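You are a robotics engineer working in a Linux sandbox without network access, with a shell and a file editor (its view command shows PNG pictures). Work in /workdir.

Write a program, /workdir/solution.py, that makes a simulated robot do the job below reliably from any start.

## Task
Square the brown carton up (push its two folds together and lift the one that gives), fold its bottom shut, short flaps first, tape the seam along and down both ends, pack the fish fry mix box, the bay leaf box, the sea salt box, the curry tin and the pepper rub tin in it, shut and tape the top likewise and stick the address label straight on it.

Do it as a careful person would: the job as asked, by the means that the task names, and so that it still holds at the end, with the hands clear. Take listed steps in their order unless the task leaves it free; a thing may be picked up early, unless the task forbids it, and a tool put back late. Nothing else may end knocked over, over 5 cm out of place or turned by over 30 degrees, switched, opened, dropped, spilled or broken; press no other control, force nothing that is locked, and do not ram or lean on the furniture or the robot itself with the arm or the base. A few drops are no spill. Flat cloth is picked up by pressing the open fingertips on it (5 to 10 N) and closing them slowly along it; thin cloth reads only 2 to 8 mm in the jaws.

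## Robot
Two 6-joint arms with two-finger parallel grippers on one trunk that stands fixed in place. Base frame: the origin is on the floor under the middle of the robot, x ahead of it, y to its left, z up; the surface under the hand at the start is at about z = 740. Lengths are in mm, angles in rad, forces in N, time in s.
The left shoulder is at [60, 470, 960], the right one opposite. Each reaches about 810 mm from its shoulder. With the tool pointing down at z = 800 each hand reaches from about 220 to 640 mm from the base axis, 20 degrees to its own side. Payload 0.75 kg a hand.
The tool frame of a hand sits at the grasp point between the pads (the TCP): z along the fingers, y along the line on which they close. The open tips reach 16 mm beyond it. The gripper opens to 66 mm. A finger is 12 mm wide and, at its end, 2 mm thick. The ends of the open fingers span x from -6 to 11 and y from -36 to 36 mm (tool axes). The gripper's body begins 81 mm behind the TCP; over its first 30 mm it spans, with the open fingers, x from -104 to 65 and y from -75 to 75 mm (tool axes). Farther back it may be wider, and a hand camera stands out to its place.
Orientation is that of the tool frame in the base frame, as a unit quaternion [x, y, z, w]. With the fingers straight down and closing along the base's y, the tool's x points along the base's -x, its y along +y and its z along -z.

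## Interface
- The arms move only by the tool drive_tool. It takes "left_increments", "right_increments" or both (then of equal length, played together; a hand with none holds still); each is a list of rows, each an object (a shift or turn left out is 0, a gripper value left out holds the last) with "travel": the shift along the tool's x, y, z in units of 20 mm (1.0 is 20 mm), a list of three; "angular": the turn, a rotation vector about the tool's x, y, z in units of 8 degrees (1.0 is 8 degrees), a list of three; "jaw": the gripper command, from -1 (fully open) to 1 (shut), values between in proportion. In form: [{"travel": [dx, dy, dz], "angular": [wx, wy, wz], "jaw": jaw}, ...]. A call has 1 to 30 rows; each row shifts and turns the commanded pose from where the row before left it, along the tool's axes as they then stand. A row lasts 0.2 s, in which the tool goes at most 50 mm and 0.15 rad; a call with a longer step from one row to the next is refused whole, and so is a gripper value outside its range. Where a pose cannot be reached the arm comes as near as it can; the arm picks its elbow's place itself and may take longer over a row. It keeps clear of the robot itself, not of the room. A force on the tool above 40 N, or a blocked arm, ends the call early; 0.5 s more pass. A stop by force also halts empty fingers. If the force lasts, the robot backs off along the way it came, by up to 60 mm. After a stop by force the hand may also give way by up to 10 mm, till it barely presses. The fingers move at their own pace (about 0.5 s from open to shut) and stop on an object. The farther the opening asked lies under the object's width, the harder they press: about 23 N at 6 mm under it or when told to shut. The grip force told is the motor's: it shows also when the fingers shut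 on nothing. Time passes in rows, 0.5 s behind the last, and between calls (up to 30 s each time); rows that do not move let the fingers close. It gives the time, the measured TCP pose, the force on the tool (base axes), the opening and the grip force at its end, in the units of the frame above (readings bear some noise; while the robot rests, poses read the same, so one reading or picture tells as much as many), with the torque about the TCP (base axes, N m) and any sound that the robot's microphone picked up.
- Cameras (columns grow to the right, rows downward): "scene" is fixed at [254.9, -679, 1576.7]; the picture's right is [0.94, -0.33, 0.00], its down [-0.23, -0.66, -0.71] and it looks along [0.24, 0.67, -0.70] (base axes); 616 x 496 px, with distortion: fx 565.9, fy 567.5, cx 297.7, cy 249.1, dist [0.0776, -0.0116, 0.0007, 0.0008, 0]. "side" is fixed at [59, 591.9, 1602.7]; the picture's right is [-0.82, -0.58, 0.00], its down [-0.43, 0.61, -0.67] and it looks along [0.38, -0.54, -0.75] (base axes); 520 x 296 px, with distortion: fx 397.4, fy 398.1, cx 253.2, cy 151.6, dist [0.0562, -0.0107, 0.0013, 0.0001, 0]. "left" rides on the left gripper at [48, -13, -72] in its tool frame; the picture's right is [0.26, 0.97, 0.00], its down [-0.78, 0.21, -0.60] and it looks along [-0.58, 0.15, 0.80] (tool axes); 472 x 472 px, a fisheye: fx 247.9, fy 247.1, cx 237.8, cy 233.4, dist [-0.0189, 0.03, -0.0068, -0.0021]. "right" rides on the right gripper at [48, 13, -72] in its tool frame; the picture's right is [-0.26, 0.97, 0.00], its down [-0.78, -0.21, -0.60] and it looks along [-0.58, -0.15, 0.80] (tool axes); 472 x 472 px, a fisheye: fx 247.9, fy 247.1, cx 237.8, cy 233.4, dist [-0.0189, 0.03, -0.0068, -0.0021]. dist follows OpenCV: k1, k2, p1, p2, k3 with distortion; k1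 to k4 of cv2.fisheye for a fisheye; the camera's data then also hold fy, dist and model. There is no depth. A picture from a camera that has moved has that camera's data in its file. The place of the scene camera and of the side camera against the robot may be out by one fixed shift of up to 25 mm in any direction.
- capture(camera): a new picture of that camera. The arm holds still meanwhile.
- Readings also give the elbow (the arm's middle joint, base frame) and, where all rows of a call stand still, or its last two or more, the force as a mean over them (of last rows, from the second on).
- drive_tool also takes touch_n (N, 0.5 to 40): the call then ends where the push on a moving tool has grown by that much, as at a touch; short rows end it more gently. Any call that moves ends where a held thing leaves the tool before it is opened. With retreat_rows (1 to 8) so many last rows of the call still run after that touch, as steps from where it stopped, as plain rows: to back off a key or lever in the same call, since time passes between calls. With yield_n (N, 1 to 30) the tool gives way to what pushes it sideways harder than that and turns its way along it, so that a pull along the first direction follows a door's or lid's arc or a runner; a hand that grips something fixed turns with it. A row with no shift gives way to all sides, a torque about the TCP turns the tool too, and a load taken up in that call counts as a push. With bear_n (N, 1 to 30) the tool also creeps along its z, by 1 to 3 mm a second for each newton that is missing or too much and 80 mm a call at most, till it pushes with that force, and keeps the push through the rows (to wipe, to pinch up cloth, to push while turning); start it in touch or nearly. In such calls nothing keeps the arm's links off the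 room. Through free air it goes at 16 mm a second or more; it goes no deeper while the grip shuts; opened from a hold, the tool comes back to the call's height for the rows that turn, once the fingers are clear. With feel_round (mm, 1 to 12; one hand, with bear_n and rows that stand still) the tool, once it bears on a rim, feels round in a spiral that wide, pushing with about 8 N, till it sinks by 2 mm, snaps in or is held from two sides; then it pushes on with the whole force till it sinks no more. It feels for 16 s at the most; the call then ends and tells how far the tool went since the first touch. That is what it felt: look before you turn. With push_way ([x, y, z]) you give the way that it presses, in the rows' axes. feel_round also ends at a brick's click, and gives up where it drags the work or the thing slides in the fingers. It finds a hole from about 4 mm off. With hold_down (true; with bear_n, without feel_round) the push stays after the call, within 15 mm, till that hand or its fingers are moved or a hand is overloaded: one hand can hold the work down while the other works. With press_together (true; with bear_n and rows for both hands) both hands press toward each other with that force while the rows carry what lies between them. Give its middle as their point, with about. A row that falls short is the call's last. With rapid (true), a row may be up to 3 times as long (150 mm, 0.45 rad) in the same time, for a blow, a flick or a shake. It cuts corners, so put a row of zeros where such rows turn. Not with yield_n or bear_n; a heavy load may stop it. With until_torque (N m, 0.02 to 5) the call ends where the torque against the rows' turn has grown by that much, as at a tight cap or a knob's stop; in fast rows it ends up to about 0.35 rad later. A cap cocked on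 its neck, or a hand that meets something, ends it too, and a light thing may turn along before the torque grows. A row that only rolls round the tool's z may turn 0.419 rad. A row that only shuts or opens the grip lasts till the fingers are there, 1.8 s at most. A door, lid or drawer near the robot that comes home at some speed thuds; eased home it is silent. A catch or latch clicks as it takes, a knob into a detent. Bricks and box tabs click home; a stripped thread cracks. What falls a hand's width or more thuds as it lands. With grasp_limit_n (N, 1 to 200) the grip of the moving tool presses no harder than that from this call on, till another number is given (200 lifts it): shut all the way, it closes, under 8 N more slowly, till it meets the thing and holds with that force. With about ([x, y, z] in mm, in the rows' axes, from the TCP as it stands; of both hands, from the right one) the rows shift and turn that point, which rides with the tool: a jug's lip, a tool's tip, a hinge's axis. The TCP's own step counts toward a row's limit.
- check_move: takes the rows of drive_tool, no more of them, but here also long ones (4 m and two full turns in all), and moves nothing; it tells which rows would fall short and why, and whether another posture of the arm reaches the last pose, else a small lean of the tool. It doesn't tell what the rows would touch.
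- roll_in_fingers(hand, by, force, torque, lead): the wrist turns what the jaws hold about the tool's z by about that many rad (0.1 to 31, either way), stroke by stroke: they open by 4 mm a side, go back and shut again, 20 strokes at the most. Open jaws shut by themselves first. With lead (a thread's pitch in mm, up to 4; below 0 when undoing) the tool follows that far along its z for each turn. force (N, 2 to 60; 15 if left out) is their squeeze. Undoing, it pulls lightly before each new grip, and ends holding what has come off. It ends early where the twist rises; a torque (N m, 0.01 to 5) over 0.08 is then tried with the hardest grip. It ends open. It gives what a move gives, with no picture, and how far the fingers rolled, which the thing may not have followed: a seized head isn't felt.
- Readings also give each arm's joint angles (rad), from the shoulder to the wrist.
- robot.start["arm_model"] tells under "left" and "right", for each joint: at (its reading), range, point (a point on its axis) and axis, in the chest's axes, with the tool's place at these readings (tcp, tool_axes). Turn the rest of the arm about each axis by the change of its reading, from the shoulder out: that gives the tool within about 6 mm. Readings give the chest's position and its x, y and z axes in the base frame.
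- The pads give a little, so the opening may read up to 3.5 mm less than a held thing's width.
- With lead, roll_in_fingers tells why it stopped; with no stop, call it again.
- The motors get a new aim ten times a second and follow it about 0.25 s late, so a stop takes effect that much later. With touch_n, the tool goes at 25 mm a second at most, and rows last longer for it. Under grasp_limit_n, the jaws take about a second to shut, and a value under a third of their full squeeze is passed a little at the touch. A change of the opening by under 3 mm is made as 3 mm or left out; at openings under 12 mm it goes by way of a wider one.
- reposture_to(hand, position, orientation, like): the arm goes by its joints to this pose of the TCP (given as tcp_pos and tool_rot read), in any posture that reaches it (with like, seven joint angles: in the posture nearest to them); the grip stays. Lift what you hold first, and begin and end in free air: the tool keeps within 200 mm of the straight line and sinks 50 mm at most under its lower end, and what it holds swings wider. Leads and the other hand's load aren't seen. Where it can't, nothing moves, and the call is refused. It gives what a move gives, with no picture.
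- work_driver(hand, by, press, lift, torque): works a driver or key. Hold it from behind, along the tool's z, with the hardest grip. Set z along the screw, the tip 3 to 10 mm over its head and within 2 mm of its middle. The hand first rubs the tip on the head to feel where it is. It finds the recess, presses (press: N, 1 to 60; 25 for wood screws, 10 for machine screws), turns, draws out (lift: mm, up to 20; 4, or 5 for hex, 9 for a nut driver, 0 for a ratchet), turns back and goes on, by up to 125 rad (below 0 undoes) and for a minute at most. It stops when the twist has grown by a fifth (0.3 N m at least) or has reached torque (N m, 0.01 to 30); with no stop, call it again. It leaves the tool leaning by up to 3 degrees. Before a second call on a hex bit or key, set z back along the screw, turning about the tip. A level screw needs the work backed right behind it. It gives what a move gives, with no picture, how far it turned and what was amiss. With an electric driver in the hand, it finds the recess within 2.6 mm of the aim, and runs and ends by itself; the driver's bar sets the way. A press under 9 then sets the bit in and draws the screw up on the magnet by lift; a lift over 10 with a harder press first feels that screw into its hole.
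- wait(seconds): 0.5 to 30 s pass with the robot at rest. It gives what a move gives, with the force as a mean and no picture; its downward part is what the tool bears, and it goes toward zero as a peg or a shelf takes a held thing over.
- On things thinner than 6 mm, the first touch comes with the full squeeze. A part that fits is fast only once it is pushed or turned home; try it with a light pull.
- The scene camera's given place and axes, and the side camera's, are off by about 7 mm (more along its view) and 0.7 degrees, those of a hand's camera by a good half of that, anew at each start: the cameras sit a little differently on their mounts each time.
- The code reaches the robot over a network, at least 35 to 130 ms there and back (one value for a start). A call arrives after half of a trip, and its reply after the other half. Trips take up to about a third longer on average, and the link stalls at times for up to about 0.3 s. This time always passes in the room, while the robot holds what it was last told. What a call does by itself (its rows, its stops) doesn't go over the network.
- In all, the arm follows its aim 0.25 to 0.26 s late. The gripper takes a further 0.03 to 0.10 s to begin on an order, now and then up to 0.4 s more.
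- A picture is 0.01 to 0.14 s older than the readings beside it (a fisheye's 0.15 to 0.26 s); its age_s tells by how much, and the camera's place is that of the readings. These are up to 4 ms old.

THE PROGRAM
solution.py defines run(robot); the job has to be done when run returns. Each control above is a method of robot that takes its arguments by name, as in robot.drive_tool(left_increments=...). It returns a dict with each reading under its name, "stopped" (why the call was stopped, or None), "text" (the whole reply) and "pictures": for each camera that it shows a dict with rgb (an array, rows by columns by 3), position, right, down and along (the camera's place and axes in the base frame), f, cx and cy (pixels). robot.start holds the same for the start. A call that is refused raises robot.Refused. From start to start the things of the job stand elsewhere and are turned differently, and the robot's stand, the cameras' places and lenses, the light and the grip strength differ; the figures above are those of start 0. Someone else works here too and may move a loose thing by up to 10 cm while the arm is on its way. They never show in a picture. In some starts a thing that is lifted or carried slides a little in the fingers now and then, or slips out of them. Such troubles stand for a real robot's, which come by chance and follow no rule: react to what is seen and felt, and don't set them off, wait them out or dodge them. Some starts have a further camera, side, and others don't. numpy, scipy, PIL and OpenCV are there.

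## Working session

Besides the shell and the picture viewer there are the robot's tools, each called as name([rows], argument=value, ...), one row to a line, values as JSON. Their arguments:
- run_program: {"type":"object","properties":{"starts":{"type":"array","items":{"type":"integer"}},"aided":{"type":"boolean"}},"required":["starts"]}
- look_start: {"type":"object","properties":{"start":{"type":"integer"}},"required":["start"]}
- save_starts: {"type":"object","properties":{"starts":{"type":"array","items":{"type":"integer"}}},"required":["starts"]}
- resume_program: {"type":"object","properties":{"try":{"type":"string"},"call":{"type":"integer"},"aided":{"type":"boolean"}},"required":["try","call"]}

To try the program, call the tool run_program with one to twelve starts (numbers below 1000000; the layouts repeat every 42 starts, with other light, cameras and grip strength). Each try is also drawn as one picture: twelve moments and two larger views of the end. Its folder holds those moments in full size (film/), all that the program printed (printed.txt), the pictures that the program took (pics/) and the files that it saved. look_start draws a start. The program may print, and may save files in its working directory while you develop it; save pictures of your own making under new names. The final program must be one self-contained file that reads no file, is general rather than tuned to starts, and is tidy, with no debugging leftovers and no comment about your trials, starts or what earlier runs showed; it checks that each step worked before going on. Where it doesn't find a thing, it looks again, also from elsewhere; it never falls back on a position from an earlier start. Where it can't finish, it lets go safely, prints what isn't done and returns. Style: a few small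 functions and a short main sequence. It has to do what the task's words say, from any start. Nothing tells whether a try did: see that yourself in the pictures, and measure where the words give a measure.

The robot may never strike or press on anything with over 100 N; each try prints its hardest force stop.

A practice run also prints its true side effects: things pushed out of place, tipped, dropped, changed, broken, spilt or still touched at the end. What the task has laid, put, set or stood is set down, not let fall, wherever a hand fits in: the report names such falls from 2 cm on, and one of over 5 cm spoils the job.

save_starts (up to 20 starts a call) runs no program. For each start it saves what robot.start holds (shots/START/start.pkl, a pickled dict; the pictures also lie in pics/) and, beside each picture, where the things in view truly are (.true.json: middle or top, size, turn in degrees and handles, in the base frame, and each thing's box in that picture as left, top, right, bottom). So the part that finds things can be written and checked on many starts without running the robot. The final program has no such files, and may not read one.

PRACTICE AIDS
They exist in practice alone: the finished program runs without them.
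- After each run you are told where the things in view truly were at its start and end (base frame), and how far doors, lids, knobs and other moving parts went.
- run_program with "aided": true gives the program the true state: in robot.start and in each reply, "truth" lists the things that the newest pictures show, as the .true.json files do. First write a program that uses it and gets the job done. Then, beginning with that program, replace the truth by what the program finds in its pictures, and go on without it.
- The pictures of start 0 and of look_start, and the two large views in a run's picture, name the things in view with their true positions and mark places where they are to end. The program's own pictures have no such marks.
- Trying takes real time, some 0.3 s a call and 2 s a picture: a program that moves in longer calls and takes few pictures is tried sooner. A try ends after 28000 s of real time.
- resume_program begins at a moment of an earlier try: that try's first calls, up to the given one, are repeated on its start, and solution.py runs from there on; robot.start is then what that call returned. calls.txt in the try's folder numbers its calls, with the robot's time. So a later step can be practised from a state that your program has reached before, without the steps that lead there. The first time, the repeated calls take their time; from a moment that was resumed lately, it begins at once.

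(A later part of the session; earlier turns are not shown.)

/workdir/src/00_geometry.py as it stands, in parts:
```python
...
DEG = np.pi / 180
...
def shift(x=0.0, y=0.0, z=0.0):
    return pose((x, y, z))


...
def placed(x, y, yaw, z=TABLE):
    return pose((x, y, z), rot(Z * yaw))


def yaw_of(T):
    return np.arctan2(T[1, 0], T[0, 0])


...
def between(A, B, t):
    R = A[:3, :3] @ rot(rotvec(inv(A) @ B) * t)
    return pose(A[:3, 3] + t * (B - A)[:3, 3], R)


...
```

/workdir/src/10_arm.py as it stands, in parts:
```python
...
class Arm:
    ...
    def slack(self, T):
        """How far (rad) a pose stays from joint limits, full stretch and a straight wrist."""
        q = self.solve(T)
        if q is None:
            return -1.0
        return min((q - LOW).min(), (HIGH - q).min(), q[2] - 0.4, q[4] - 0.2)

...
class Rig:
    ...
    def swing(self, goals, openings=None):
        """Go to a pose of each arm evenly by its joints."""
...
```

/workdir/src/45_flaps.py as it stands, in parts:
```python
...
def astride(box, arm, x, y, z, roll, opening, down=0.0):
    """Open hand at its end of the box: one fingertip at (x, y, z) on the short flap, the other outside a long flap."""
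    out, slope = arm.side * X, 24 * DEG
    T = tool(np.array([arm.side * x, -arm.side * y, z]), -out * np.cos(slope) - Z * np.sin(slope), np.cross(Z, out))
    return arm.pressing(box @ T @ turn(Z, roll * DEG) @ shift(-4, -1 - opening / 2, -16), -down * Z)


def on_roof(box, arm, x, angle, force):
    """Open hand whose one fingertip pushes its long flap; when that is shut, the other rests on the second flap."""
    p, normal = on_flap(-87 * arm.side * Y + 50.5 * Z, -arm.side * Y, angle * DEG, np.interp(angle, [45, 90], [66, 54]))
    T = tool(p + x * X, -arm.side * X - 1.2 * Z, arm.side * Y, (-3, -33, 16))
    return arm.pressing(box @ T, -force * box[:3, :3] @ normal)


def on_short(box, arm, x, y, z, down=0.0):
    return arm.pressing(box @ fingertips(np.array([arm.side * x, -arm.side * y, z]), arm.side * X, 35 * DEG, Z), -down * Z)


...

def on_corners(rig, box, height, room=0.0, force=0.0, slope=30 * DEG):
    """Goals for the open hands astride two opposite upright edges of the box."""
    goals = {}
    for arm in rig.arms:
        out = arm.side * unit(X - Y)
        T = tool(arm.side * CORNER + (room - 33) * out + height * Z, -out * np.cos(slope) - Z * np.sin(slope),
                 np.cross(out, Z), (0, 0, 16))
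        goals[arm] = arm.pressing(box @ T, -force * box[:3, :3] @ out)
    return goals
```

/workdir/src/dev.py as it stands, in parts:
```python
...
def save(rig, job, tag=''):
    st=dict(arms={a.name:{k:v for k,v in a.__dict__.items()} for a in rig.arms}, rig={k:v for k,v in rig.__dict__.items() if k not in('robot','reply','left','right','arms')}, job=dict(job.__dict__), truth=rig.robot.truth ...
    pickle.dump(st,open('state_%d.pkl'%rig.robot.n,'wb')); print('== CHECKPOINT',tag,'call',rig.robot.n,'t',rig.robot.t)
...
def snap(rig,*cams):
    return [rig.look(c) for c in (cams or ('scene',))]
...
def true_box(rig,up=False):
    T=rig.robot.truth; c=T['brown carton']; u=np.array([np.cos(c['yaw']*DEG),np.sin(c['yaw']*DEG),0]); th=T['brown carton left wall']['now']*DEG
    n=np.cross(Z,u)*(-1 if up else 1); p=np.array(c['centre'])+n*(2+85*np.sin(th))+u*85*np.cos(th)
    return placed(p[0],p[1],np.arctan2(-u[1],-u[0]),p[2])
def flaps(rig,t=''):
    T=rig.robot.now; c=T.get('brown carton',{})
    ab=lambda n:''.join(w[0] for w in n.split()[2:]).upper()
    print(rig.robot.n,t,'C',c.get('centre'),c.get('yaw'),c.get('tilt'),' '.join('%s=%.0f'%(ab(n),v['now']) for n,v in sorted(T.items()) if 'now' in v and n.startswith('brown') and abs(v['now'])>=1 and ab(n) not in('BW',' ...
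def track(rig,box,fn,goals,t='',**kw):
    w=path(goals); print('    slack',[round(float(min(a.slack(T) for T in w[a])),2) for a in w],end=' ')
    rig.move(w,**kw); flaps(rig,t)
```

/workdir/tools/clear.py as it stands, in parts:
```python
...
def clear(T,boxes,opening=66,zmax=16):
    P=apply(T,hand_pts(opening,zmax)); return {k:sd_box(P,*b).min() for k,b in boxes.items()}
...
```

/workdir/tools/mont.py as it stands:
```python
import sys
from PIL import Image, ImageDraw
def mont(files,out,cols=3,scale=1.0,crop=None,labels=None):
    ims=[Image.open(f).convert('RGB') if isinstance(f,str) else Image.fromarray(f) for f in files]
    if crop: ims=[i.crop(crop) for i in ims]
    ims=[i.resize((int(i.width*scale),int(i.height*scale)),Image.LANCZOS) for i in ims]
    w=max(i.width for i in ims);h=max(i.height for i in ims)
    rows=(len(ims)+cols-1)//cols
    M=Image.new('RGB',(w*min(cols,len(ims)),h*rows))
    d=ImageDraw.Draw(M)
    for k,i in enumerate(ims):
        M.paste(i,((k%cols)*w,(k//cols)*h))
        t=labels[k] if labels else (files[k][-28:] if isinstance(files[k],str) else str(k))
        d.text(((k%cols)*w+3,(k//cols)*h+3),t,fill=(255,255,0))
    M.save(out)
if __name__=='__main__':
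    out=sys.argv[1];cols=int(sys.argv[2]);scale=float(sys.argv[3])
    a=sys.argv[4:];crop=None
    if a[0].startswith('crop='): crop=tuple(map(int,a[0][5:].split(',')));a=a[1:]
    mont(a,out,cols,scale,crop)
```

```bash
cd /workdir && cat exp/fl8.py exp/tp1.py exp/sq21.py exp/fl2.py; cat tools/build.py tools/last.sh tools/pics.sh; ls runs 2>/dev/null | tail -5; ls -d */ 
```

```text
def experiment(rig,job):
    L,R=rig.arms; B=job.box
    def go(g,t,**k):
        track(rig,0,0,g,t,**k); print('       ',[apply(inv(B)@a.pose,(4,s*(1+a.opening/2),16)).round() for a,s in((L,-1),(R,1))],L.force,R.force)
    both=lambda x,y,z,r,d=0:{L:on_short(B,L,x,20,z-5,d),R:astride(B,R,x,y,z,r,66,d)}
    rr=lambda *ps:[{R:astride(B,R,*p)} for p in ps]
    go([both(150,42,110,10)],'before',openings={L:0,R:66})
    go([both(*p) for p in((120,42,102,10),(100,40,96,10,2),(86,40,80,10,5),(80,38,62,15,7),(80,38,50,20,9))],'short',speed=70)
    go(rr((82,35,50,45,66,10)),'roll',speed=90)
    go(rr((82,35,50,50,50,10),(84,35,50,75,50,11),(86,35,49,100,50,12)),'roll',speed=90,openings={R:50})
    go(rr((88,38,54,100,50,5),(115,40,56,100,50,4),(142,42,56,100,50,4)),'out',speed=70); snap(rig,'side')
    go(rr((142,42,30,100,50,6),(140,42,4,100,50,14)),'down',speed=70); snap(rig,'side')
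    go([{L:on_short(B,L,85,20,60)},{L:on_short(B,L,150,30,90)},{L:on_short(B,L,150,50,160)}],'left off')
    go([{L:shift(z=45)@on_roof(B,L,70,-12,0)},{L:on_roof(B,L,70,-12,0)}],'at',openings={L:66})
    go([{L:on_roof(B,L,70,f,F)} for f,F in((0,2),(15,4),(30,5),(45,6))],'45',speed=80)
    go([{L:on_roof(B,L,70,f,F)} for f,F in((60,6),(75,7),(90,18))],'90',speed=80)
    go(rr((150,42,40,100,50,0),(190,42,100,90,50)),'right off'); job.box=true_box(rig); snap(rig,'side')
def gt(rig,tag,B,H=GUN_GRIP):
    R=rig.right; t=rig.robot.now.get('red tape gun',{}); G=R.pose@inv(H); c=rig.robot.now.get('brown carton',{})
    print(rig.robot.n,tag,'off',np.array(t.get('centre',[0,0,0]))-apply(G,(0,0,29)),t.get('yaw'),t.get('tilt'),'roller',apply(inv(B)@G,ROLLER+29*Z),'F',R.force@B[:3,:3],round(R.opening),c.get('centre'),c.get('yaw'),[k for k in rig.robot.now if 'tape' in k and k!='red tape gun'])
def experiment(rig,job):
    L,R=rig.arms; H=GUN_GRIP; B=job.box
    rig.move({L:shift(z=-7)@L.goal}); flaps(rig); print(L.force)
    G=true_place(rig,'red tape gun')
    rig.swing({R:shift(z=160)@G@H},openings={R:50})
    rig.move({R:shift(z=40)@G@H})
    rig.move({R:G@H},speed=60); rig.settle({R:G@H})
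    rig.grip({R:0}); gt(rig,'shut',B); snap(rig,R)
    G=R.pose@inv(H); G=placed(*G[:2,3],yaw_of(G))
    w=[gun_rolled(G,t,-30*DEG)@H for t in np.linspace(.1,1,10)]; print([round(R.slack(T),2) for T in w])
    rig.move({R:w},speed=120); gt(rig,'rolled',B)
    rig.move({R:shift(z=30)@R.goal}); gt(rig,'lift',B)
    at=lambda x,z,p:gun_upright(apply(B,(x,0,z)),B[:3,0],p*DEG)@H
    w=[between(R.goal,at(-200,-10,90),t) for t in np.linspace(.1,1,10)]; print([round(R.slack(T),2) for T in w])
    rig.move({R:w},speed=100); gt(rig,'near',B); rig.settle({R:at(-165,-10,92)}); gt(rig,'near',B); snap(rig,R,L,'side','scene')
def experiment(rig,job):
    L,R=rig.arms; F0=job.flat; F=F0@shift(y=-2)
    def tip(a): return apply(inv(F)@a.pose,fold_tip(a))
    def show(t=''):
        T=rig.robot.now; c=T.get('brown carton',{}); d=fold_span(rig)-2
        print(rig.robot.n,t,tip(L),tip(R),'D %.1f th %.1f'%(d,np.arccos(np.clip((d*d-240**2-170**2)/2/240/170,-1,1))/DEG),T.get('brown carton left wall',{}).get('now'),c.get('centre'),c.get('yaw'),c.get('tilt'))
    ends={L:(-120,3.5),R:(290,9.5)}; lean=18*DEG
    at=lambda arm,out,z:at_fold(F,arm,ends[arm][0]-arm.side*out,z,lean)
    rig.swing({a:at(a,9,100) for a in rig.arms},openings={L:66,R:66})
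    rig.move({a:at(a,9,20) for a in rig.arms})
    floor={}
    for a in rig.arms:
        rig.move({a:at(a,9,-15)},speed=20,touch_n=8); floor[a]=tip(a)[2]-0.7
    show('touch')
    g={a:at(a,4,floor[a]+ends[a][1]) for a in rig.arms}; rig.move(g,speed=40); rig.settle(g,0.7); show('at')
    g={a:at(a,-1,floor[a]+ends[a][1]) for a in rig.arms}
    rig.move({a:a.pressing(T,F[:3,0]*a.side*SQUEEZE) for a,T in g.items()},speed=40); show('squeezed')
    def go(states,speed=100,f=None,t=''):
        ways={L:[],R:[]}
        for z,psi,th,leans,roll,e in states:
            D=F@shift(85,0,z)@turn(X,-roll*DEG)@turn(Y,-psi*DEG)
            for a,T in between_folds(rig,D,th*DEG,leans,e,f).items(): ways[a].append(T)
        rig.move(ways,speed=speed); show(t+str(states[-1][:3]))
        T=rig.robot.now; print('     mid',[apply(inv(F),T['brown carton '+n]['centre']).round() for n in('left wall','right wall') if 'brown carton '+n in T])
    go([(19,4,7,(17,22),0,0)],40); go([(42,5.6,18,(26,28),0,0)],50); save(rig,job,'crack')
    go([(85,0,28,(50,50),0,0),(135,0,38,(90,90),0,0)]+[(135+45*np.sin(r*DEG),0,38+r/3.5,(90,90),r,0) for r in (15,30,45,60,75,90)]+[(165,0,70,(90,90),90,12),(146,0,76,(90,90),90,24)],130)
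    save(rig,job,'up')
    for top,low in ((90,40),(114,55),(135,70)):
        go([(146,0,top,(90,90),90,24),(141,0,top,(90,90),90,24)],60)
        if top==90: rig.note(rig.robot.wait(seconds=30)); show('held')
        for th in np.linspace(top,low,5)[1:]: go([(141,0,th,(90,90),90,24)],60,0,'  rel')
    rig.note(rig.robot.wait(seconds=10)); show(); snap(rig,'scene')
def experiment(rig,job):
    L,R=rig.arms; F=job.flat; m0=apply(F,(85,-2,0))
    def st(t,z,th,f=None):
        c=m0+t*(np.array([400,-110,740])-m0); psi=40*t
        return between_folds(rig,placed(c[0],c[1],(psi-90)*DEG)@shift(z=z)@turn(X,-90*DEG),th*DEG,(90-18*t,90+24*t),24,f)
    go=lambda g,t,**k:track(rig,0,0,g,t,**k)
    go([st(t,148,76+24*t) for t in np.linspace(.125,1,8)],'yawed',speed=80)
    go([st(1,139,100)],'down',speed=40); go([st(1,139,th,0) for th in(80,45)],'free',speed=50)
    B=true_box(rig); print(B[:3,3],yaw_of(B)/DEG); 
    rig.move({a:shift(z=40)@a.goal@shift(z=-40) for a in rig.arms},openings={L:30,R:30}); save(rig,job,'yawed')
    short=lambda f:{a:on_short_flap(B,a,f*DEG) for a in rig.arms}
    go([short(-30)],'at')
    for fs in((0,15,30),(45,60),(75,90),(75,60,45),(60,75,90,105,120),(105,90,75,60),(75,90,105,120,135),(120,105,90,75,60)):
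        go([short(f) for f in fs],'short %d'%fs[-1],speed=70)
        if fs[-1]==90: snap(rig,'side')
    rig.move({a:shift(z=110)@a.goal for a in rig.arms}); snap(rig,'side'); job.box=B=true_box(rig); save(rig,job,'short')
#!/usr/bin/env python3
# build.py [exp/file.py [run_dir call]]  -> solution.py  (no args: final program)
import sys,glob,base64
src=''.join(open(f).read() for f in sorted(glob.glob('/workdir/src/[0-9]*.py')))
if len(sys.argv)>1:
    st='None';c=0
    if len(sys.argv)>2:
        c=int(sys.argv[3]); st=repr(base64.b64encode(open(f'/workdir/runs/{sys.argv[2]}/state_{c}.pkl','rb').read()).decode())
    src+=open('/workdir/src/dev.py').read()+f'\nSTATE={st}\nCALL0={c}\n'+open(sys.argv[1]).read()
compile(src,'s','exec'); open('/workdir/solution.py','w').write(src)
#!/bin/bash
# print printed.txt of the newest run(s)
n=$(ls /workdir/runs | tail -1 | cut -d_ -f1); for d in /workdir/runs/${n}_*; do echo "## $d"; cut -c1-${1:-260} $d/out.txt $d/printed.txt 2>/dev/null| sed "s/np.float64//g; s/\.0,/,/g; s/\.0\]/]/g; s/  */ /g"; done
#!/bin/bash
# pics.sh cols scale [pattern] [lastN]: montage of the newest run's pictures
d=${RUN:-$(ls -d /workdir/runs/* | tail -1)}
python3 /workdir/tools/mont.py /workdir/v/a.png $1 $2 $(ls $d/pics/*${3}*.png | grep -v '/000_' | tail -${4:-12})
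044_start27
045_start27
046_start27
047_start27
048_start27
exp/
pics/
runs/
shots/
src/
start0/
tools/
v/
```

```bash
cd /workdir && cat src/20_vision.py src/30_calibrate.py; cat tools/clear.py tools/lib.py; cat runs/048_start27/out.txt | head -40; ls runs/047_start27 runs/047_start27/pics; ls start0 start0/pics
```

```text
# ---------------------------------------------------------------- pictures

class View:
    """A picture with its camera."""

    def __init__(self, picture):
        self.rgb = np.asarray(picture["rgb"])
        axes = np.column_stack([picture[key] for key in ("right", "down", "along")])
        self.T = pose(picture["position"], Rotation.from_matrix(axes).as_matrix())
        self.focal = np.array([picture["f"], picture.get("fy", picture["f"])], float)
        self.centre = np.array([picture["cx"], picture["cy"]], float)
        self.dist = np.array(picture.get("dist", np.zeros(5)), float)
        self.fisheye = picture.get("model") == "fisheye"

    def moved(self, T):
        view = object.__new__(View)
        view.__dict__.update(self.__dict__, T=T)
        return view

    def on(self, arm):
        """The same picture with its camera where the arm's calibration puts it."""
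        self.given, self.read, self.q, self.opening = self.T, arm.read, arm.q, arm.opening
        return self.recalibrated(arm)

    def recalibrated(self, arm):
        self.tool = arm.corrected(self.read, self.q)
        return self.moved(self.tool @ inv(self.read) @ self.given @ pose(arm.terms[-6:-3], rot(arm.terms[-3:])))

    def project(self, points):
        x, y, z = np.moveaxis((np.asarray(points, float) - self.T[:3, 3]) @ self.T[:3, :3], -1, 0)
        k = self.dist
        if self.fisheye:
            r = np.hypot(x, y) + 1e-9
            t = np.arctan2(r, z)
            scale = np.minimum(t, 1.5) * np.polyval([*k[3::-1], 1], np.minimum(t, 1.2) ** 2) / r
            u, v = x * scale, y * scale
        else:
            x, y = np.clip(x / np.maximum(z, 1), -2, 2), np.clip(y / np.maximum(z, 1), -2, 2)
            r2 = np.minimum(x * x + y * y, 1.5)
            scale = np.polyval([k[4], k[1], k[0], 1], r2)
            u = x * scale + 2 * k[2] * x * y + k[3] * (r2 + 2 * x * x)
            v = y * scale + 2 * k[3] * x * y + k[2] * (r2 + 2 * y * y)
        return np.stack([u, v], -1) * self.focal + self.centre

    def inside(self, pixels, margin=3):
        ok = ((pixels >= margin) & (pixels < np.array(self.rgb.shape[1::-1]) - margin)).all(-1)
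        return ok & (np.linalg.norm(pixels - self.centre, axis=-1) < 252) if self.fisheye else ok

    def rays(self, pixels):
        K = np.array([[self.focal[0], 0, self.centre[0]], [0, self.focal[1], self.centre[1]], [0, 0, 1]])
        undistort = cv2.fisheye.undistortPoints if self.fisheye else cv2.undistortPoints
        flat = undistort(np.array(pixels, float).reshape(-1, 1, 2), K, self.dist).reshape(-1, 2)
        return np.c_[flat, np.ones(len(flat))] @ self.T[:3, :3].T

    def on_level(self, pixels, z):
        rays = self.rays(pixels)
        return self.T[:3, 3] + rays * ((z - self.T[2, 3]) / rays[:, 2:])

    def sample(self, image, pixels):
        """Values of an image of this view's size at pixels given in an array of two or three dimensions."""
        grid = np.asarray(pixels, np.float32).reshape(len(pixels), -1, 2)
        values = cv2.remap(image, grid[..., 0], grid[..., 1], cv2.INTER_LINEAR)
        return values.reshape(pixels.shape[:-1] + image.shape[2:])


# ---------------------------------------------------------------- the flat carton and self-calibration

def flat_edges():
    """Points on the flat carton's top face: place, inward direction, and kind (0 rim, 1 slot, 2 crease)."""
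    lines = []
    for s in (1, -1):
        lines += [((-110, s * 131.5, 6.9), (42, s * 131.5, 12.7), -s * Y, 0),
                  ((58, s * 135.5, 13.5), (282, s * 135.5, 13), -s * Y, 0),
                  ((287, s * 55, 12.5), (287, s * 130, 12.5), -X, 0),
                  ((-117, s * 55, 6.5), (-117, s * 125, 6.5), X, 0),
                  ((50, s * 55, 13), (50, s * 125, 13), X, 1),
                  ((-110, s * 46.5, 6.9), (42, s * 46.5, 12.7), Y, 2),
                  ((58, s * 50.5, 13.5), (282, s * 50.5, 13), Y, 2)]
    points = np.vstack([np.linspace(a, b, 14) for a, b, _, _ in lines])
    return points, np.repeat([line[2] for line in lines], 14, 0), np.repeat([line[3] for line in lines], 14)


def profiles(view, image, points, inward, along, reach):
    """An image sampled across edges: the profiles, their offsets, and the pixels with their normals."""
    pixels = view.project(points)
    tangent = view.project(points + along) - pixels
    tangent /= np.linalg.norm(tangent, axis=1, keepdims=True) + 1e-9
    normal = tangent[:, ::-1] * [-1, 1]
    normal *= np.where((normal * (view.project(points + inward) - pixels)).sum(1) < 0, -1, 1)[:, None]
    offsets = np.arange(-reach - 2, reach + 2.01, 0.25)
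    across = pixels[:, None] + offsets[:, None] * normal[:, None]
    values = np.mean([view.sample(image, across + d * tangent[:, None]) for d in range(-2, 3)], axis=0)
    return values, offsets[8:-8], pixels, normal


def gripper_mask(view):
    """Where a picture is dull and grey, as the robot is."""
    rgb = cv2.GaussianBlur(view.rgb, (0, 0), 1).astype(np.float32)
    dull = (rgb[..., 0] - rgb[..., 2] < 12) & (rgb[..., 1] < 150)
    return cv2.dilate(cv2.morphologyEx(dull.astype(np.uint8), cv2.MORPH_OPEN, np.ones((7, 7))), np.ones((9, 9)))


def sight_flat(view, flat, reach):
    """Camera pose relative to the flat carton, with the information matrix of (shift, turn), or None."""
    grey = cv2.GaussianBlur(view.rgb[..., :2].mean(-1).astype(np.float32), (0, 0), 0.7)
    hidden, (points, inward, kind) = gripper_mask(view), flat_edges()
    start, x = inv(flat) @ view.T, np.zeros(6)

    def camera(x):
        return view.moved(pose(start[:3, 3] + x[:3], rot(x[3:]) @ start[:3, :3]))

    card = np.median(view.sample(grey, camera(x).project(points + 25 * inward)))
    for reach in [r for r in (26, 22, 18, 12, 8, 4, 2.5, 2.5) if r <= reach]:
        values, offsets, pixels, normal = profiles(camera(x), grey, points, inward, np.cross(inward, Z), reach)
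        step = (values[:, 12:-4] - values[:, 4:-12]) * ((values[:, 16:] > 0.75 * card) | (reach <= 4))
        line = (values[:, :-16] + values[:, 16:]) / 2 - values[:, 8:-8]
        score = np.where((kind == 0)[:, None], step, line)
        found = pixels + offsets[score.argmax(1), None] * normal
        ok = (score.max(1) > np.where(kind == 2, 3, 18)) & view.inside(found) & ((kind == 0) | (reach <= 4))
        ok &= view.sample(hidden, found) == 0
        if ok.sum() < 20:
            return None
        fit = least_squares(
            lambda x: np.r_[((camera(x).project(points[ok]) - found[ok]) * normal[ok]).sum(1), x[:3] / 30, x[3:] / 0.1],
            x, loss="cauchy", f_scale=max(0.4, reach / 6), x_scale=[1, 1, 1, 0.003, 0.003, 0.003])
        x = fit.x
    if (abs(fit.fun) < 0.7).sum() < max(70, 0.7 * ok.sum()):
        return None
    return camera(x).T, fit.jac.T @ fit.jac


def solve_calibration(rig, sights, flat):
    """Fit both arms' terms and the flat carton's place to the sights. Returns the place and each sight's misfit."""
    n = len(SPREAD)
    floor = np.diag([0.7] * 3 + [0.1 * DEG] * 3) ** 2
    for _ in range(4):
        H = np.diag(np.r_[SPREAD, SPREAD, 100, 100, 1] ** -2.0)
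        g = -H @ np.r_[rig.left.terms, rig.right.terms, 0, 0, 0]
        misfits = []
        for arm, view, relative, information in sights:
            believed, seen = view.recalibrated(arm).T, flat @ relative
            error = np.r_[(seen - believed)[:3, 3], rotvec(seen @ inv(believed))]
            lever = np.block([[np.eye(3), -skew((believed - view.tool)[:3, 3])], [np.zeros((3, 3)), np.eye(3)]])
            A = np.zeros((6, 2 * n + 3))
            first = rig.arms.index(arm) * n
            A[:, first:first + n] = np.hstack([lever @ arm.basis(view.q), np.kron(np.eye(2), believed[:3, :3])])
            A[:2, -3:-1], A[:, -1] = -np.eye(2), -np.r_[np.cross(Z, (seen - flat)[:3, 3]), Z]
            B = np.kron(np.eye(2), flat[:3, :3])
            W = np.linalg.inv(B @ np.linalg.inv(information) @ B.T * 0.5 + floor)
            misfits.append(np.sqrt(error @ W @ error / 6))
            H, g = H + A.T @ W @ A, g + A.T @ W @ error
        step = np.linalg.solve(H, g)
        rig.left.terms, rig.right.terms = rig.left.terms + step[:n], rig.right.terms + step[n:2 * n]
        flat = placed(*(flat[:2, 3] + step[-3:-1]), yaw_of(flat) + step[-1])
    return flat, np.array(misfits)


def gaze(eye, target, roll):
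    """Tool pose that aims the hand's camera from about `eye` at `target`; at roll 0 the camera is uppermost."""
    along = unit(np.subtract(target, eye))
    return tool(eye, along, np.cross(along, Z)) @ turn(Z, roll) @ turn(Y, 0.5) @ shift(-48, 0, 72)


def calibration_poses(arm, target):
    """Varied poses, high over the table, from which the hand's camera sees the whole flat carton."""
    poses = []
    for x, y, z, roll in ((380, 200, 1130, 0), (330, 330, 1030, -50), (470, 260, 1050, -80), (430, 150, 1150, -130),
                          (300, 220, 1060, 40), (400, 310, 1000, 80), (470, 210, 1100, 120), (340, 150, 1130, 150),
                          (420, 250, 1020, 20), (300, 290, 1120, -20)):
        eye = np.array([x, arm.side * y + 0.5 * target[1], z])
        poses.append(gaze(eye, target, arm.side * roll * DEG))
    return poses


def calibrate(rig, flat):
    """Find the arms' and cameras' errors from views of the flat carton. Returns the carton's place."""
    sights = []
    middle = apply(flat, (85, 0, 0))
    for k, poses in enumerate(zip(*[calibration_poses(arm, middle) for arm in rig.arms])):
        goals = {arm: T for arm, T in zip(rig.arms, poses) if arm.slack(T) > 0.1}
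        if goals:
            rig.swing(goals)
            rig.note(rig.robot.wait(seconds=0.5))
        for arm in goals:
            view = rig.look(arm)
            sight = sight_flat(view, flat, 26 if k < 3 else 12)
            if sight:
                sights.append((arm, view, *sight))
                flat, misfits = solve_calibration(rig, sights, flat)
    print("misfits", np.round(misfits, 1))
    for name in rig.fixed:
        view = rig.look(name)
        sight = sight_flat(view, flat, 22)
        if sight:
            rig.fixed[name] = flat @ sight[0] @ inv(view.T)
    return flat

# offline clearance model (exec after lib.py)
def box_pts(lo,hi,step=7):
    g=[np.linspace(a,b,max(2,int(np.ceil((b-a)/step))+1)) for a,b in zip(lo,hi)]
    P=np.stack(np.meshgrid(*g,indexing='ij'),-1).reshape(-1,3)
    return P[((P==np.array(lo))|(P==np.array(hi))).any(1)]
BODY=[((-30,-76,-106),(25,76,-77)),((35,-25,-111),(65,25,-62)),((-104,-28,-132),(-58,28,-90)),((-60,-35,-135),(35,35,-100)),((-28,-28,-215),(28,28,-135))]
_body=np.vstack([box_pts(a,b,9) for a,b in BODY])
def finger_pts(opening,zmax=16):
    P=[]
    for z in np.arange(zmax,-78,-4.):
        x0,x1=np.interp(-z,[-16,60,78],[-3,-28,-28]),np.interp(-z,[-16,60,78],[11,33,25])
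        t=np.interp(-z,[-16,6,40],[2.5,7,26])
        for x in np.linspace(x0,x1,5):
            for s in(1,-1): P+=[(x,s*opening/2,z),(x,s*(opening/2+t),z)]
    return np.array(P)
def hand_pts(opening,zmax=16): return np.vstack([finger_pts(opening,zmax),_body])
def sd_box(P,T,lo,hi):
    Q=apply(inv(T),P); d=np.maximum(np.array(lo)-Q,Q-np.array(hi))
    return np.linalg.norm(np.maximum(d,0),axis=1)+np.minimum(d.max(1),0)
def carton_boxes(C,short=(0,0),long=(0,0),below=85):
    """C: body centre, x seam, z up. angles in deg for (+,-) sides"""
    B={'w+x':(C,(120,-85,-50-below),(124,85,46.5)),'w-x':(C,(-124,-85,-50-below),(-120,85,46.5)),'w+y':(C,(-120,85,-50-below),(120,89,50.5)),'w-y':(C,(-120,-89,-50-below),(120,-85,50.5))}
    for s,a,b,n in zip((1,-1),short,long,'+-'):
        B['s'+n]=(C@shift(s*122,0,46.5)@turn(Y,-s*a*DEG),(-2,-82,0),(2,82,85))
        B['l'+n]=(C@shift(0,s*87,50.5)@turn(X,s*b*DEG),(-118,-2,0),(118,2,85))
    return B
def clear(T,boxes,opening=66,zmax=16):
    P=apply(T,hand_pts(opening,zmax)); return {k:sd_box(P,*b).min() for k,b in boxes.items()}
def hands_clear(A,B,oa=66,ob=66):
    P=apply(A,hand_pts(oa)); Q=apply(B,hand_pts(ob))
    from scipy.spatial import cKDTree
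    return cKDTree(P).query(Q)[0].min()
rig0=Rig(Fake(27)); AL,AR=rig0.arms
import glob,json,pickle,sys
from PIL import Image
sys.path.insert(0,'/workdir/tools')
from mont import mont
for _f in sorted(glob.glob('/workdir/src/[0-9]*.py')): exec(compile(open(_f).read(),_f,'exec'))
np.set_printoptions(precision=2,suppress=True,linewidth=200)
class Fake:
    def __init__(s,n=0): s.start=pickle.load(open(f'/workdir/shots/{n}/start.pkl','rb'))
def loadpic(path):
    d=json.load(open(path.replace('.png','.json'))); d['rgb']=np.array(Image.open(path).convert('RGB')); return d
def asview(d):
    v=object.__new__(View); v.__dict__.update(d); return v
def rect(v,o,ex,ey,w,h,res=1.0,gain=1.0,step=None):
    U,V=np.meshgrid((np.arange(int(w/res))-w/res/2)*res,(np.arange(int(h/res))-h/res/2)*res)
    m=v.project(np.array(o,float)+U[...,None]*np.array(ex,float)+V[...,None]*np.array(ey,float)).astype(np.float32)
    im=cv2.remap(v.rgb,m[...,0],m[...,1],cv2.INTER_CUBIC); im=(255*(im/255.)**(1/gain)).astype(np.uint8)
    if step:
        H,W=im.shape[:2]; o=im.copy()
        for k in range(-60,61):
            x=int(W/2+k*step/res);y=int(H/2+k*step/res); c=(0,255,255) if k%5==0 else (255,255,255)
            cv2.line(o,(x,0),(x,H),c,1);cv2.line(o,(0,y),(W,y),c,1)
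        im=cv2.addWeighted(im,.7,o,.3,0)
    return im
def newest(): 
    return sorted(glob.glob('/workdir/runs/*'))[-1]
74  C [322.0, -141.0, 876.0] -71.0 90 BBF=83 FBF=84 LBF=90 LW=88 RBF=90
[ 1.2 -2.3  7.6]
  [77] STOPPED stopped in row 4 (right hand): the force on the tool passed its limit at 45
  [78] STOPPED stopped in row 1 (right hand): the force on the tool passed its limit at 43
79 shut off [-13.  -14.9 -37.9] 1.0 0 roller [-404.4  -36.1  -58.5] F [ 0.4 -1.3 -0.5] 0 [323.0, -143.0, 876.0] -71.0 []
[np.float64(0.41), np.float64(0.49), np.float64(0.58), np.float64(0.68), np.float64(0.78), np.float64(0.86), np.float64(0.83), np.float64(0.8), np.float64(0.77), np.float64(0.73)]
81 rolled off [-128.    28.8 -129.3] 1.0 0 roller [-431.8  -14.7 -119.9] F [2.5 1.5 2.3] 0 [323.0, -143.0, 876.0] -71.0 []
82 lift off [-126.8   28.6 -148.3] 1.0 0 roller [-428.   -10.7 -101.6] F [ 1.8  1.2 -4.6] 0 [323.0, -143.0, 876.0] -71.0 []
[np.float64(0.86), np.float64(0.92), np.float64(0.93), np.float64(0.86), np.float64(0.8), np.float64(0.74), np.float64(0.63), np.float64(0.44), np.float64(0.22), np.float64(-0.03)]
83 near off [-486.2  349.8 -999.6] None None roller [-203.1    0.4  -16.2] F [-0.8 -5.9 -2.9] 0 [323.0, -143.0, 876.0] -71.0 []
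  [84] right hand out of reach, approached as far as the arm can: row 1 (row 1: joint 4 at its end (1 is at the shoulder); short by 26.0 mm and 0.035 rad)
84 near off [ -484.7   348.9 -1000. ] None None roller [-201.     2.1  -15.5] F [ 1.1 -6.1 -2.3] 0 [323.0, -143.0, 876.0] -71.0 []
== CHECKPOINT end call 88 t 135.8
runs/047_start27:
calls.txt
data.pkl
film
film.png
log.pkl
out.txt
pics
printed.txt
solution.py
state_73.pkl

runs/047_start27/pics:
086_side.json
086_side.png
088_side.json
088_side.png
096_side.json
096_side.png
start0:
pics

start0/pics:
000_left.json
000_left.png
000_right.json
000_right.png
000_scene.json
000_scene.png
000_side.json
000_side.png
```

View /workdir/start0/pics/000_scene.png

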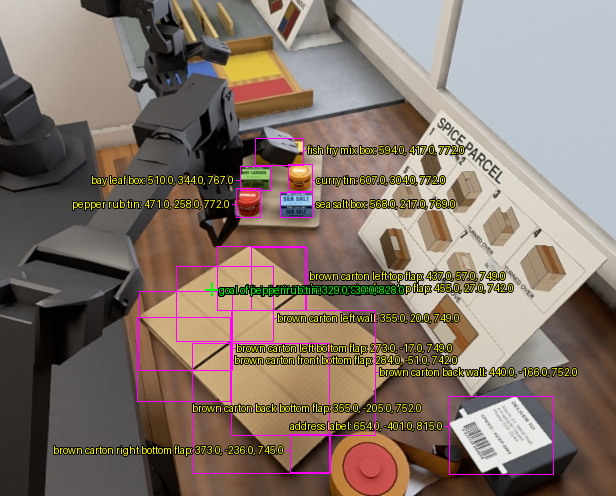

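```bash
cd /workdir && python3 - <<'E'
s=open('src/45_flaps.py').read()
s=s.replace("""def on_corners(rig, box, height, room=0.0, force=0.0, slope=30 * DEG):""","""def on_corners(rig, box, height, room=0.0, force=0.0, slope=20 * DEG):""").replace("np.cross(out, Z), (0, 0, 16))","np.cross(Z, out), (0, 0, 16))")
open('src/45_flaps.py','w').write(s)
E
cat > exp/fl9.py <<'E'
def experiment(rig,job):
    L,R=rig.arms; B=job.box
    def go(g,t,**k):
        track(rig,0,0,g,t,**k)
    both=lambda x,y,z,r,d=0:{L:on_short(B,L,x,20,z-5,d),R:astride(B,R,x,y,z,r,66,d)}
    rr=lambda *ps:[{R:astride(B,R,*p)} for p in ps]
    go([both(150,42,110,10)],'before',openings={L:0,R:66})
    go([both(*p) for p in((120,42,102,10),(100,40,96,10,2),(86,40,80,10,5),(80,38,62,15,7),(80,38,50,20,9))],'short',speed=70)
    go(rr((82,35,50,45,66,10)),'roll',speed=90)
    go(rr((82,35,50,50,50,10),(84,35,50,75,50,11),(86,35,49,100,50,12)),'roll',speed=90,openings={R:50})
    go(rr((88,38,54,100,50,5),(115,40,56,100,50,4),(142,42,56,100,50,4)),'out',speed=70)
    go(rr((142,42,30,100,50,6),(140,42,6,100,50,10)),'down',speed=70)
    go([{L:on_short(B,L,85,20,60)},{L:on_short(B,L,150,30,90)},{L:on_short(B,L,150,50,160)}],'left off')
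    go([{L:shift(z=45)@on_roof(B,L,70,-12,0)},{L:on_roof(B,L,70,-12,0)}],'at',openings={L:66})
    go([{L:on_roof(B,L,70,f,F)} for f,F in((0,2),(15,4),(30,5),(45,6))],'45',speed=80)
    go([{L:on_roof(B,L,70,f,F)} for f,F in((60,6),(75,7),(90,9))],'90',speed=80); print(L.force,R.force)
    go(rr((150,42,40,100,50,0),(190,42,100,90,50)),'right off'); job.box=B=true_box(rig); print(L.force); save(rig,job,'shut')
    go([{L:shift(z=90)@L.goal}],'left off',speed=80)
    job.box=B=true_box(rig); print(B[:3,3],yaw_of(B)/DEG)
    up=on_corners(rig,B,120,50)
    rig.swing(up,openings={L:66,R:66}); flaps(rig,'over')
    go([on_corners(rig,B,10,50),on_corners(rig,B,10,5)],'at corners',speed=100); save(rig,job,'corners'); snap(rig,'side')
    go([on_corners(rig,B,10,0,8)],'squeeze',speed=40); print(L.force,R.force); snap(rig,'side',L,R)
    E=placed(400,-80,170*DEG,B[2,3])
    go([on_corners(rig,shift(z=22)@B,10,0,8)],'lift',speed=40)
    go([on_corners(rig,shift(z=22)@between(B,E,t),10,0,8) for t in np.linspace(.125,1,8)],'yaw',speed=80); snap(rig,'side')
    go([on_corners(rig,E,10,0,8)],'down',speed=40)
    go([on_corners(rig,E,10,10,0),on_corners(rig,E,10,40,0)],'free',speed=60)
    job.box=B=true_box(rig); print(B[:3,3],yaw_of(B)/DEG); snap(rig,'side')
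E
python3 tools/build.py exp/fl9.py 042_start27 59
```

```text
(no output)
```

resume_program(try="042_start27", call=59, aided=true)

```text
start 27: the program ran to its end; ended at 131 s after 25 calls; force stops 0; side effects: parcel is still touched; parcel back is still touched; parcel left is still touched; picture: runs/049_start27/film.png
truly, at the start (base frame, mm): brown carton middle [395.0, -45.0, 742.0], turned -90.0 degrees; fish fry mix box middle [375.0, 275.0, 772.0], turned 135.0 degrees; brown carton inside top [350.0, -45.0, 828.0], turned -90.0 degrees; bay leaf box middle [482.0, 306.0, 767.0], turned 135.0 degrees; sea salt box middle [483.0, 446.0, 769.0], turned 135.0 degrees; curry tin middle [412.0, 383.0, 772.0], turned 132.0 degrees; pepper rub tin middle [554.0, 368.0, 772.0], turned 132.0 degrees; address label middle [639.0, -430.0, 815.0], turned -90.0 degrees; brown carton front bottom flap middle [301.0, -45.0, 742.0], turned to 0.0 degrees (shut 90.0, open 0.0); brown carton left bottom flap middle [305.0, -10.0, 749.0], turned to 0.0 degrees (shut 90.0, open 0.0); brown carton left wall middle [395.0, -10.0, 749.0], turned to 2.0 degrees (shut 90.0, open 0.0); brown carton back bottom flap middle [301.0, -215.0, 752.0], turned to 0.0 degrees (shut 90.0, open 0.0); brown carton back wall middle [395.0, -215.0, 752.0], turned to 178.0 degrees (shut 90.0, open 0.0); seasoning board middle [445.0, 339.0, 746.0], turned 132.0 degrees; brown carton left top flap middle [485.0, -10.0, 749.0], turned to 0.0 degrees (shut 90.0, open 0.0); brown carton front top flap middle [489.0, -45.0, 742.0], turned to 0.0 degrees (shut 90.0, open 0.0)
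truly, at the end (base frame, mm): brown carton middle [390.0, -170.0, 879.0], turned -7.0 degrees; fish fry mix box middle [375.0, 275.0, 772.0], turned 135.0 degrees; bay leaf box middle [482.0, 306.0, 767.0], turned 135.0 degrees; sea salt box middle [483.0, 446.0, 769.0], turned 135.0 degrees; curry tin middle [412.0, 383.0, 772.0], turned 132.0 degrees; pepper rub tin middle [554.0, 368.0, 772.0], turned 132.0 degrees; address label middle [639.0, -430.0, 815.0], turned -90.0 degrees; brown carton right wall middle [525.0, -100.0, 877.0], turned to 87.7 degrees (shut 90.0, open 0.0); brown carton left wall middle [283.0, -70.0, 883.0], turned to 87.7 degrees (shut 90.0, open 0.0); brown carton left bottom flap middle [326.0, -77.0, 930.0], turned to 88.8 degrees (shut 90.0, open 0.0); brown carton right bottom flap middle [483.0, -94.0, 929.0], turned to 85.3 degrees (shut 90.0, open 0.0); brown carton back wall middle [418.0, 1.0, 881.0], turned to 92.3 degrees (shut 90.0, open 0.0); brown carton back bottom flap middle [420.0, -1.0, 975.0], turned to 0.2 degrees (shut 90.0, open 0.0); brown carton front bottom flap middle [395.0, -139.0, 958.0], turned to 49.0 degrees (shut 90.0, open 0.0); brown carton right top flap middle [523.0, -98.0, 788.0], turned to -0.0 degrees (shut 90.0, open 0.0); brown carton left top flap middle [281.0, -68.0, 793.0], turned to 0.0 degrees (shut 90.0, open 0.0)
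truly, parts that move: brown carton front bottom flap turns from 90 (shut) to 0 (open) degrees: 0 at the start, -2.1 to 90.3 on the way, 49 at the end; brown carton left bottom flap turns from 90 (shut) to 0 (open) degrees: 0 at the start, 0 to 106.8 on the way, 88.8 at the end; brown carton left wall turns from 90 (shut) to 0 (open) degrees: 2 at the start, 2 to 87.8 on the way, 87.7 at the end; brown carton back bottom flap turns from 90 (shut) to 0 (open) degrees: 0 at the start, -1.5 to 9.3 on the way, 0.2 at the end; brown carton back wall turns from 90 (shut) to 0 (open) degrees: 178 at the start, 92.2 to 178 on the way, 92.3 at the end; brown carton left top flap turns from 90 (shut) to 0 (open) degrees: 0 at the start, 0 to 0 on the way, 0 at the end; brown carton front top flap turns from 90 (shut) to 0 (open) degrees: 0 at the start, 0 to 0 on the way, 0 at the end; brown carton right bottom flap turns from 90 (shut) to 0 (open) degrees: 40 at the start, 40 to 90.3 on the way, 85.3 at the end
```

```bash
cd /workdir && tools/last.sh; tools/pics.sh 3 1.0 "" 6
```

```text
## /workdir/runs/049_start27
 slack [0.26, 0.66] 60 before C [315, -126, 876] -74.0 90 BBF=-1 FBF=-2 LBF=46 LW=85 RBF=40
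 slack [0.17, 0.74] 61 short C [322, -134, 876] -74.0 90 BBF=-2 FBF=-1 LBF=107 LW=88 RBF=90
 slack [0.89] 62 roll C [320, -135, 876] -74.0 90 BBF=-2 FBF=14 LBF=107 LW=88 RBF=86
 slack [0.37] 63 roll C [323, -135, 876] -73.0 90 BBF=-1 FBF=56 LBF=107 LW=88 RBF=90
 slack [0.37] 64 out C [324, -136, 876] -73.0 90 BBF=-1 FBF=46 LBF=107 LW=88 RBF=85
 slack [0.47] 65 down C [323, -137, 876] -73.0 90 BBF=-2 FBF=90 LBF=107 LW=88 RBF=90
 slack [0.19] 66 left off C [323, -137, 876] -73.0 90 BBF=-2 FBF=90 LBF=90 LW=88 RBF=90
 slack [0.5] 67 at C [323, -137, 876] -73.0 90 BBF=-2 FBF=90 LBF=90 LW=88 RBF=90
 slack [0.48] 68 45 C [306, -153, 876] -63.0 90 BBF=9 FBF=90 LBF=90 LW=88 RBF=90
 slack [0.42] 69 90 C [302, -161, 876] -59.0 90 BBF=4 FBF=90 LBF=90 LW=88 RBF=90
[-3.8 9.3 20.7] [-0.1 -0.6 15.2]
 slack [0.45] 70 right off C [300, -162, 876] -59.0 90 BBF=3 FBF=53 LBF=89 LW=88 RBF=86
[-5.1 8.7 21.6]
== CHECKPOINT shut call 70 t 113.3
 slack [0.4] 71 left off C [291, -165, 876] -58.0 90 BBF=1 FBF=49 LBF=89 LW=88 RBF=85
[ 366.5 -121.7 876. ] 121.99999999999999
72 over C [287, -169, 876] -57.0 90 BBF=1 FBF=49 LBF=89 LW=88 RBF=85
 slack [0.58, 0.61] 73 at corners C [288, -168, 876] -57.0 90 FBF=49 LBF=89 LW=88 RBF=85
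== CHECKPOINT corners call 73 t 120.6
 slack [0.58, 0.66] 75 squeeze C [293, -169, 877] -56.0 90 FBF=49 LBF=89 LW=88 RBF=85
[-5.4 16.3 3.1] [ -5.5 -12.8 0.9]
 slack [0.63, 0.66] 79 lift C [293, -170, 892] -56.0 93 FBF=49 LBF=89 LW=88 RBF=85
 slack [-0.09, 0.26] [80] left hand out of reach, approached as far as the arm can: row 15 (row 15: joint 4 at its end (1 is at the shoulder); short by 3.0 mm and 0.052 rad)
80 yaw C [383, -172, 895] -11.0 91 FBF=49 LBF=89 LW=88 RBF=85
 slack [0.2, 0.22] [82] STOPPED stopped in row 6 (right hand): the arm was blocked (hand on something outsi
82 down C [389, -169, 882] -7.0 87 FBF=49 LBF=89 LW=88 RBF=85
 slack [0.2, 0.15] [83] left hand out of reach, approached as far as the arm can: row 1 (row 1: joint 4 at its end (1 is at the shoulder); short by 11.0 mm and 0.07 rad)
83 free C [389, -170, 881] -7.0 88 FBF=49 LBF=89 LW=88 RBF=85
[403. -84.1 881. ] 173.0
== CHECKPOINT end call 84 t 130.4
```

View /workdir/v/a.png

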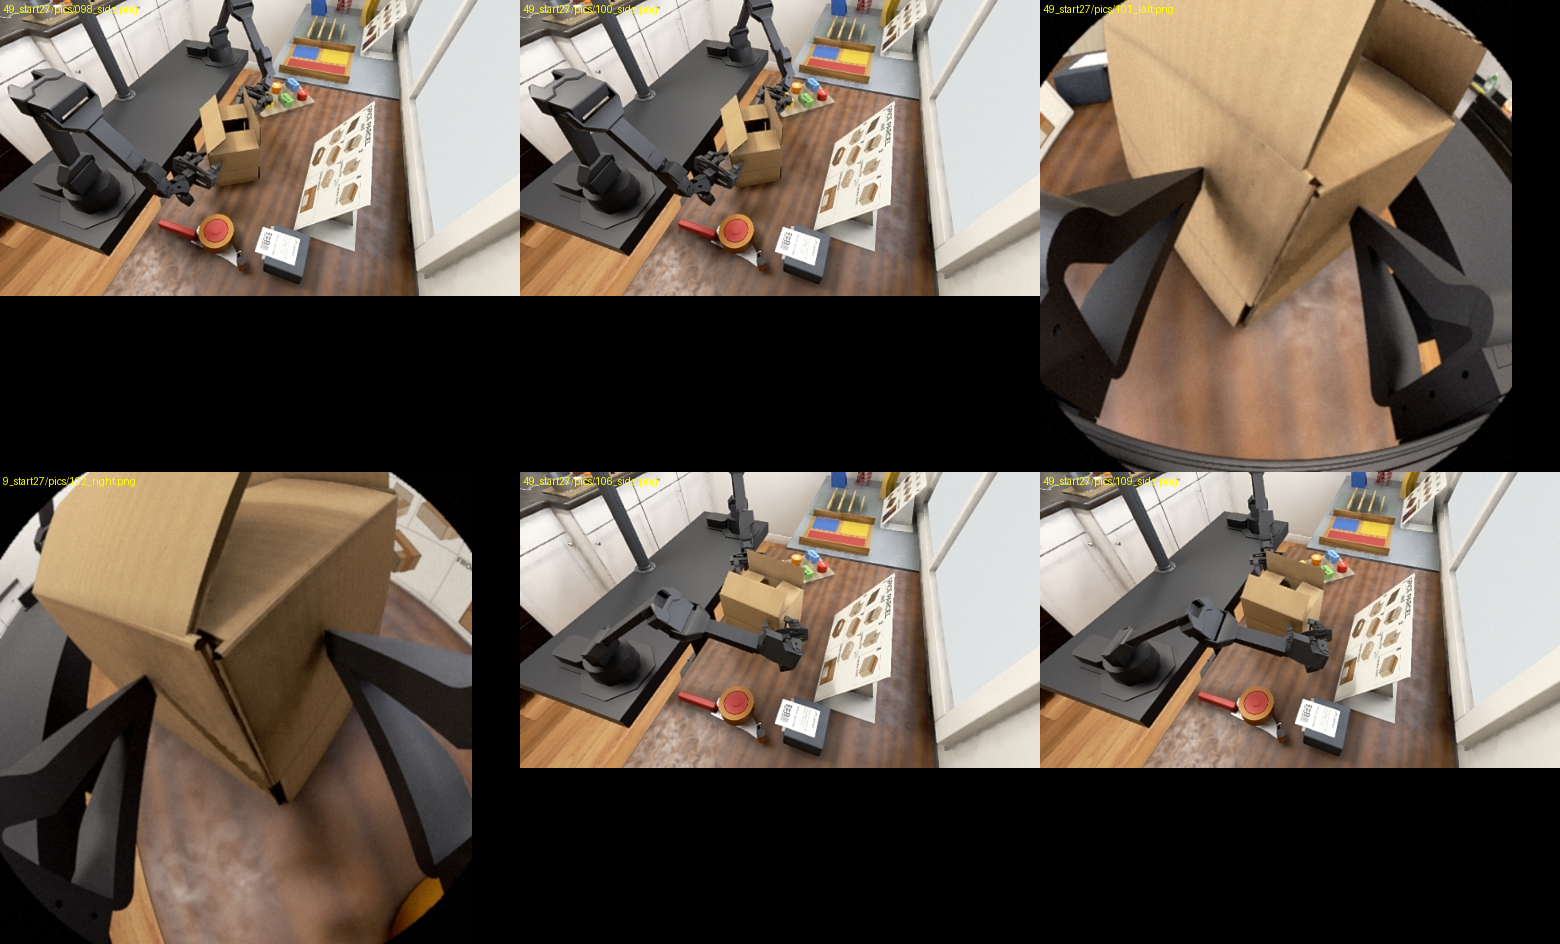

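```bash
cd /workdir && cat > /tmp/a.py <<'E'
exec(open('tools/lib.py').read()); exec(open('tools/clear.py').read())
rig=rig0
for c in ((400,-80),(400,-110),(420,-60)):
  for slope in (10,20,30,40):
    print(c,slope,[ (az,[round(a.slack(T),2) for a,T in on_corners(rig,placed(*c,az*DEG,897),10,0,8,slope*DEG).items()]) for az in (110,150,160,170)])
for az in (95,105,115,125):
  for c in ((400,-110),(400,-45),(400,0)):
    B=placed(*c,az*DEG,875.5)
    ps=[(150,42,110,10,66),(100,40,96,10,66),(80,38,50,20,66,9),(82,35,50,45,66,10),(86,35,49,100,50,12),(142,42,56,100,50,4),(140,42,6,100,50,10)]
    print(az,c,[round(min(a.slack(astride(B,a,*p)) for p in ps),2) for a in rig.arms])
E
python3 /tmp/a.py | sed 's/np.float64//g'
```

```text
(400, -80) 10 [(110, [(0.36), (0.58)]), (150, [(0.54), (0.52)]), (160, [(0.11), (0.37)]), (170, [(0.15), (0.18)])]
(400, -80) 20 [(110, [(0.43), (0.61)]), (150, [(0.5), (0.6)]), (160, [(0.17), (0.45)]), (170, [(0.22), (0.26)])]
(400, -80) 30 [(110, [(0.48), (0.47)]), (150, [(0.27), (0.67)]), (160, [(0.13), (0.52)]), (170, [(0.13), (0.33)])]
(400, -80) 40 [(110, [(0.52), (0.3)]), (150, [(0.15), (0.73)]), (160, [(-0.09), (0.58)]), (170, [(-0.07), (0.4)])]
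(400, -110) 10 [(110, [(0.31), (0.55)]), (150, [(0.49), (0.53)]), (160, [(0.06), (0.39)]), (170, [(0.21), (0.21)])]
(400, -110) 20 [(110, [(0.38), (0.58)]), (150, [(0.45), (0.62)]), (160, [(0.1), (0.47)]), (170, [(0.3), (0.29)])]
(400, -110) 30 [(110, [(0.42), (0.54)]), (150, [(0.22), (0.69)]), (160, [(0.08), (0.54)]), (170, [(0.1), (0.36)])]
(400, -110) 40 [(110, [(0.45), (0.37)]), (150, [(0.12), (0.75)]), (160, [(-0.12), (0.6)]), (170, [(-0.04), (0.44)])]
(420, -60) 10 [(110, [(0.33), (0.68)]), (150, [(0.64), (0.46)]), (160, [(0.22), (0.3)]), (170, [(0.05), (0.04)])]
(420, -60) 20 [(110, [(0.4), (0.67)]), (150, [(0.54), (0.54)]), (160, [(0.3), (0.37)]), (170, [(0.08), (0.12)])]
(420, -60) 30 [(110, [(0.45), (0.44)]), (150, [(0.32), (0.6)]), (160, [(0.16), (0.43)]), (170, [(0.12), (0.2)])]
(420, -60) 40 [(110, [(0.49), (0.28)]), (150, [(0.21), (0.65)]), (160, [(-0.03), (0.49)]), (170, [(-0.13), (0.27)])]
95 (400, -110) [(0.47), (0.41)]
95 (400, -45) [(0.56), (0.35)]
95 (400, 0) [(0.64), (0.3)]
105 (400, -110) [(0.26), (0.38)]
105 (400, -45) [(0.37), (0.31)]
105 (400, 0) [(0.45), (0.25)]
115 (400, -110) [(0.07), (0.35)]
115 (400, -45) [(0.19), (0.27)]
115 (400, 0) [(0.28), (0.2)]
125 (400, -110) [(-0.02), (0.33)]
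125 (400, -45) [(0.06), (0.23)]
125 (400, 0) [(0.15), (0.15)]
```

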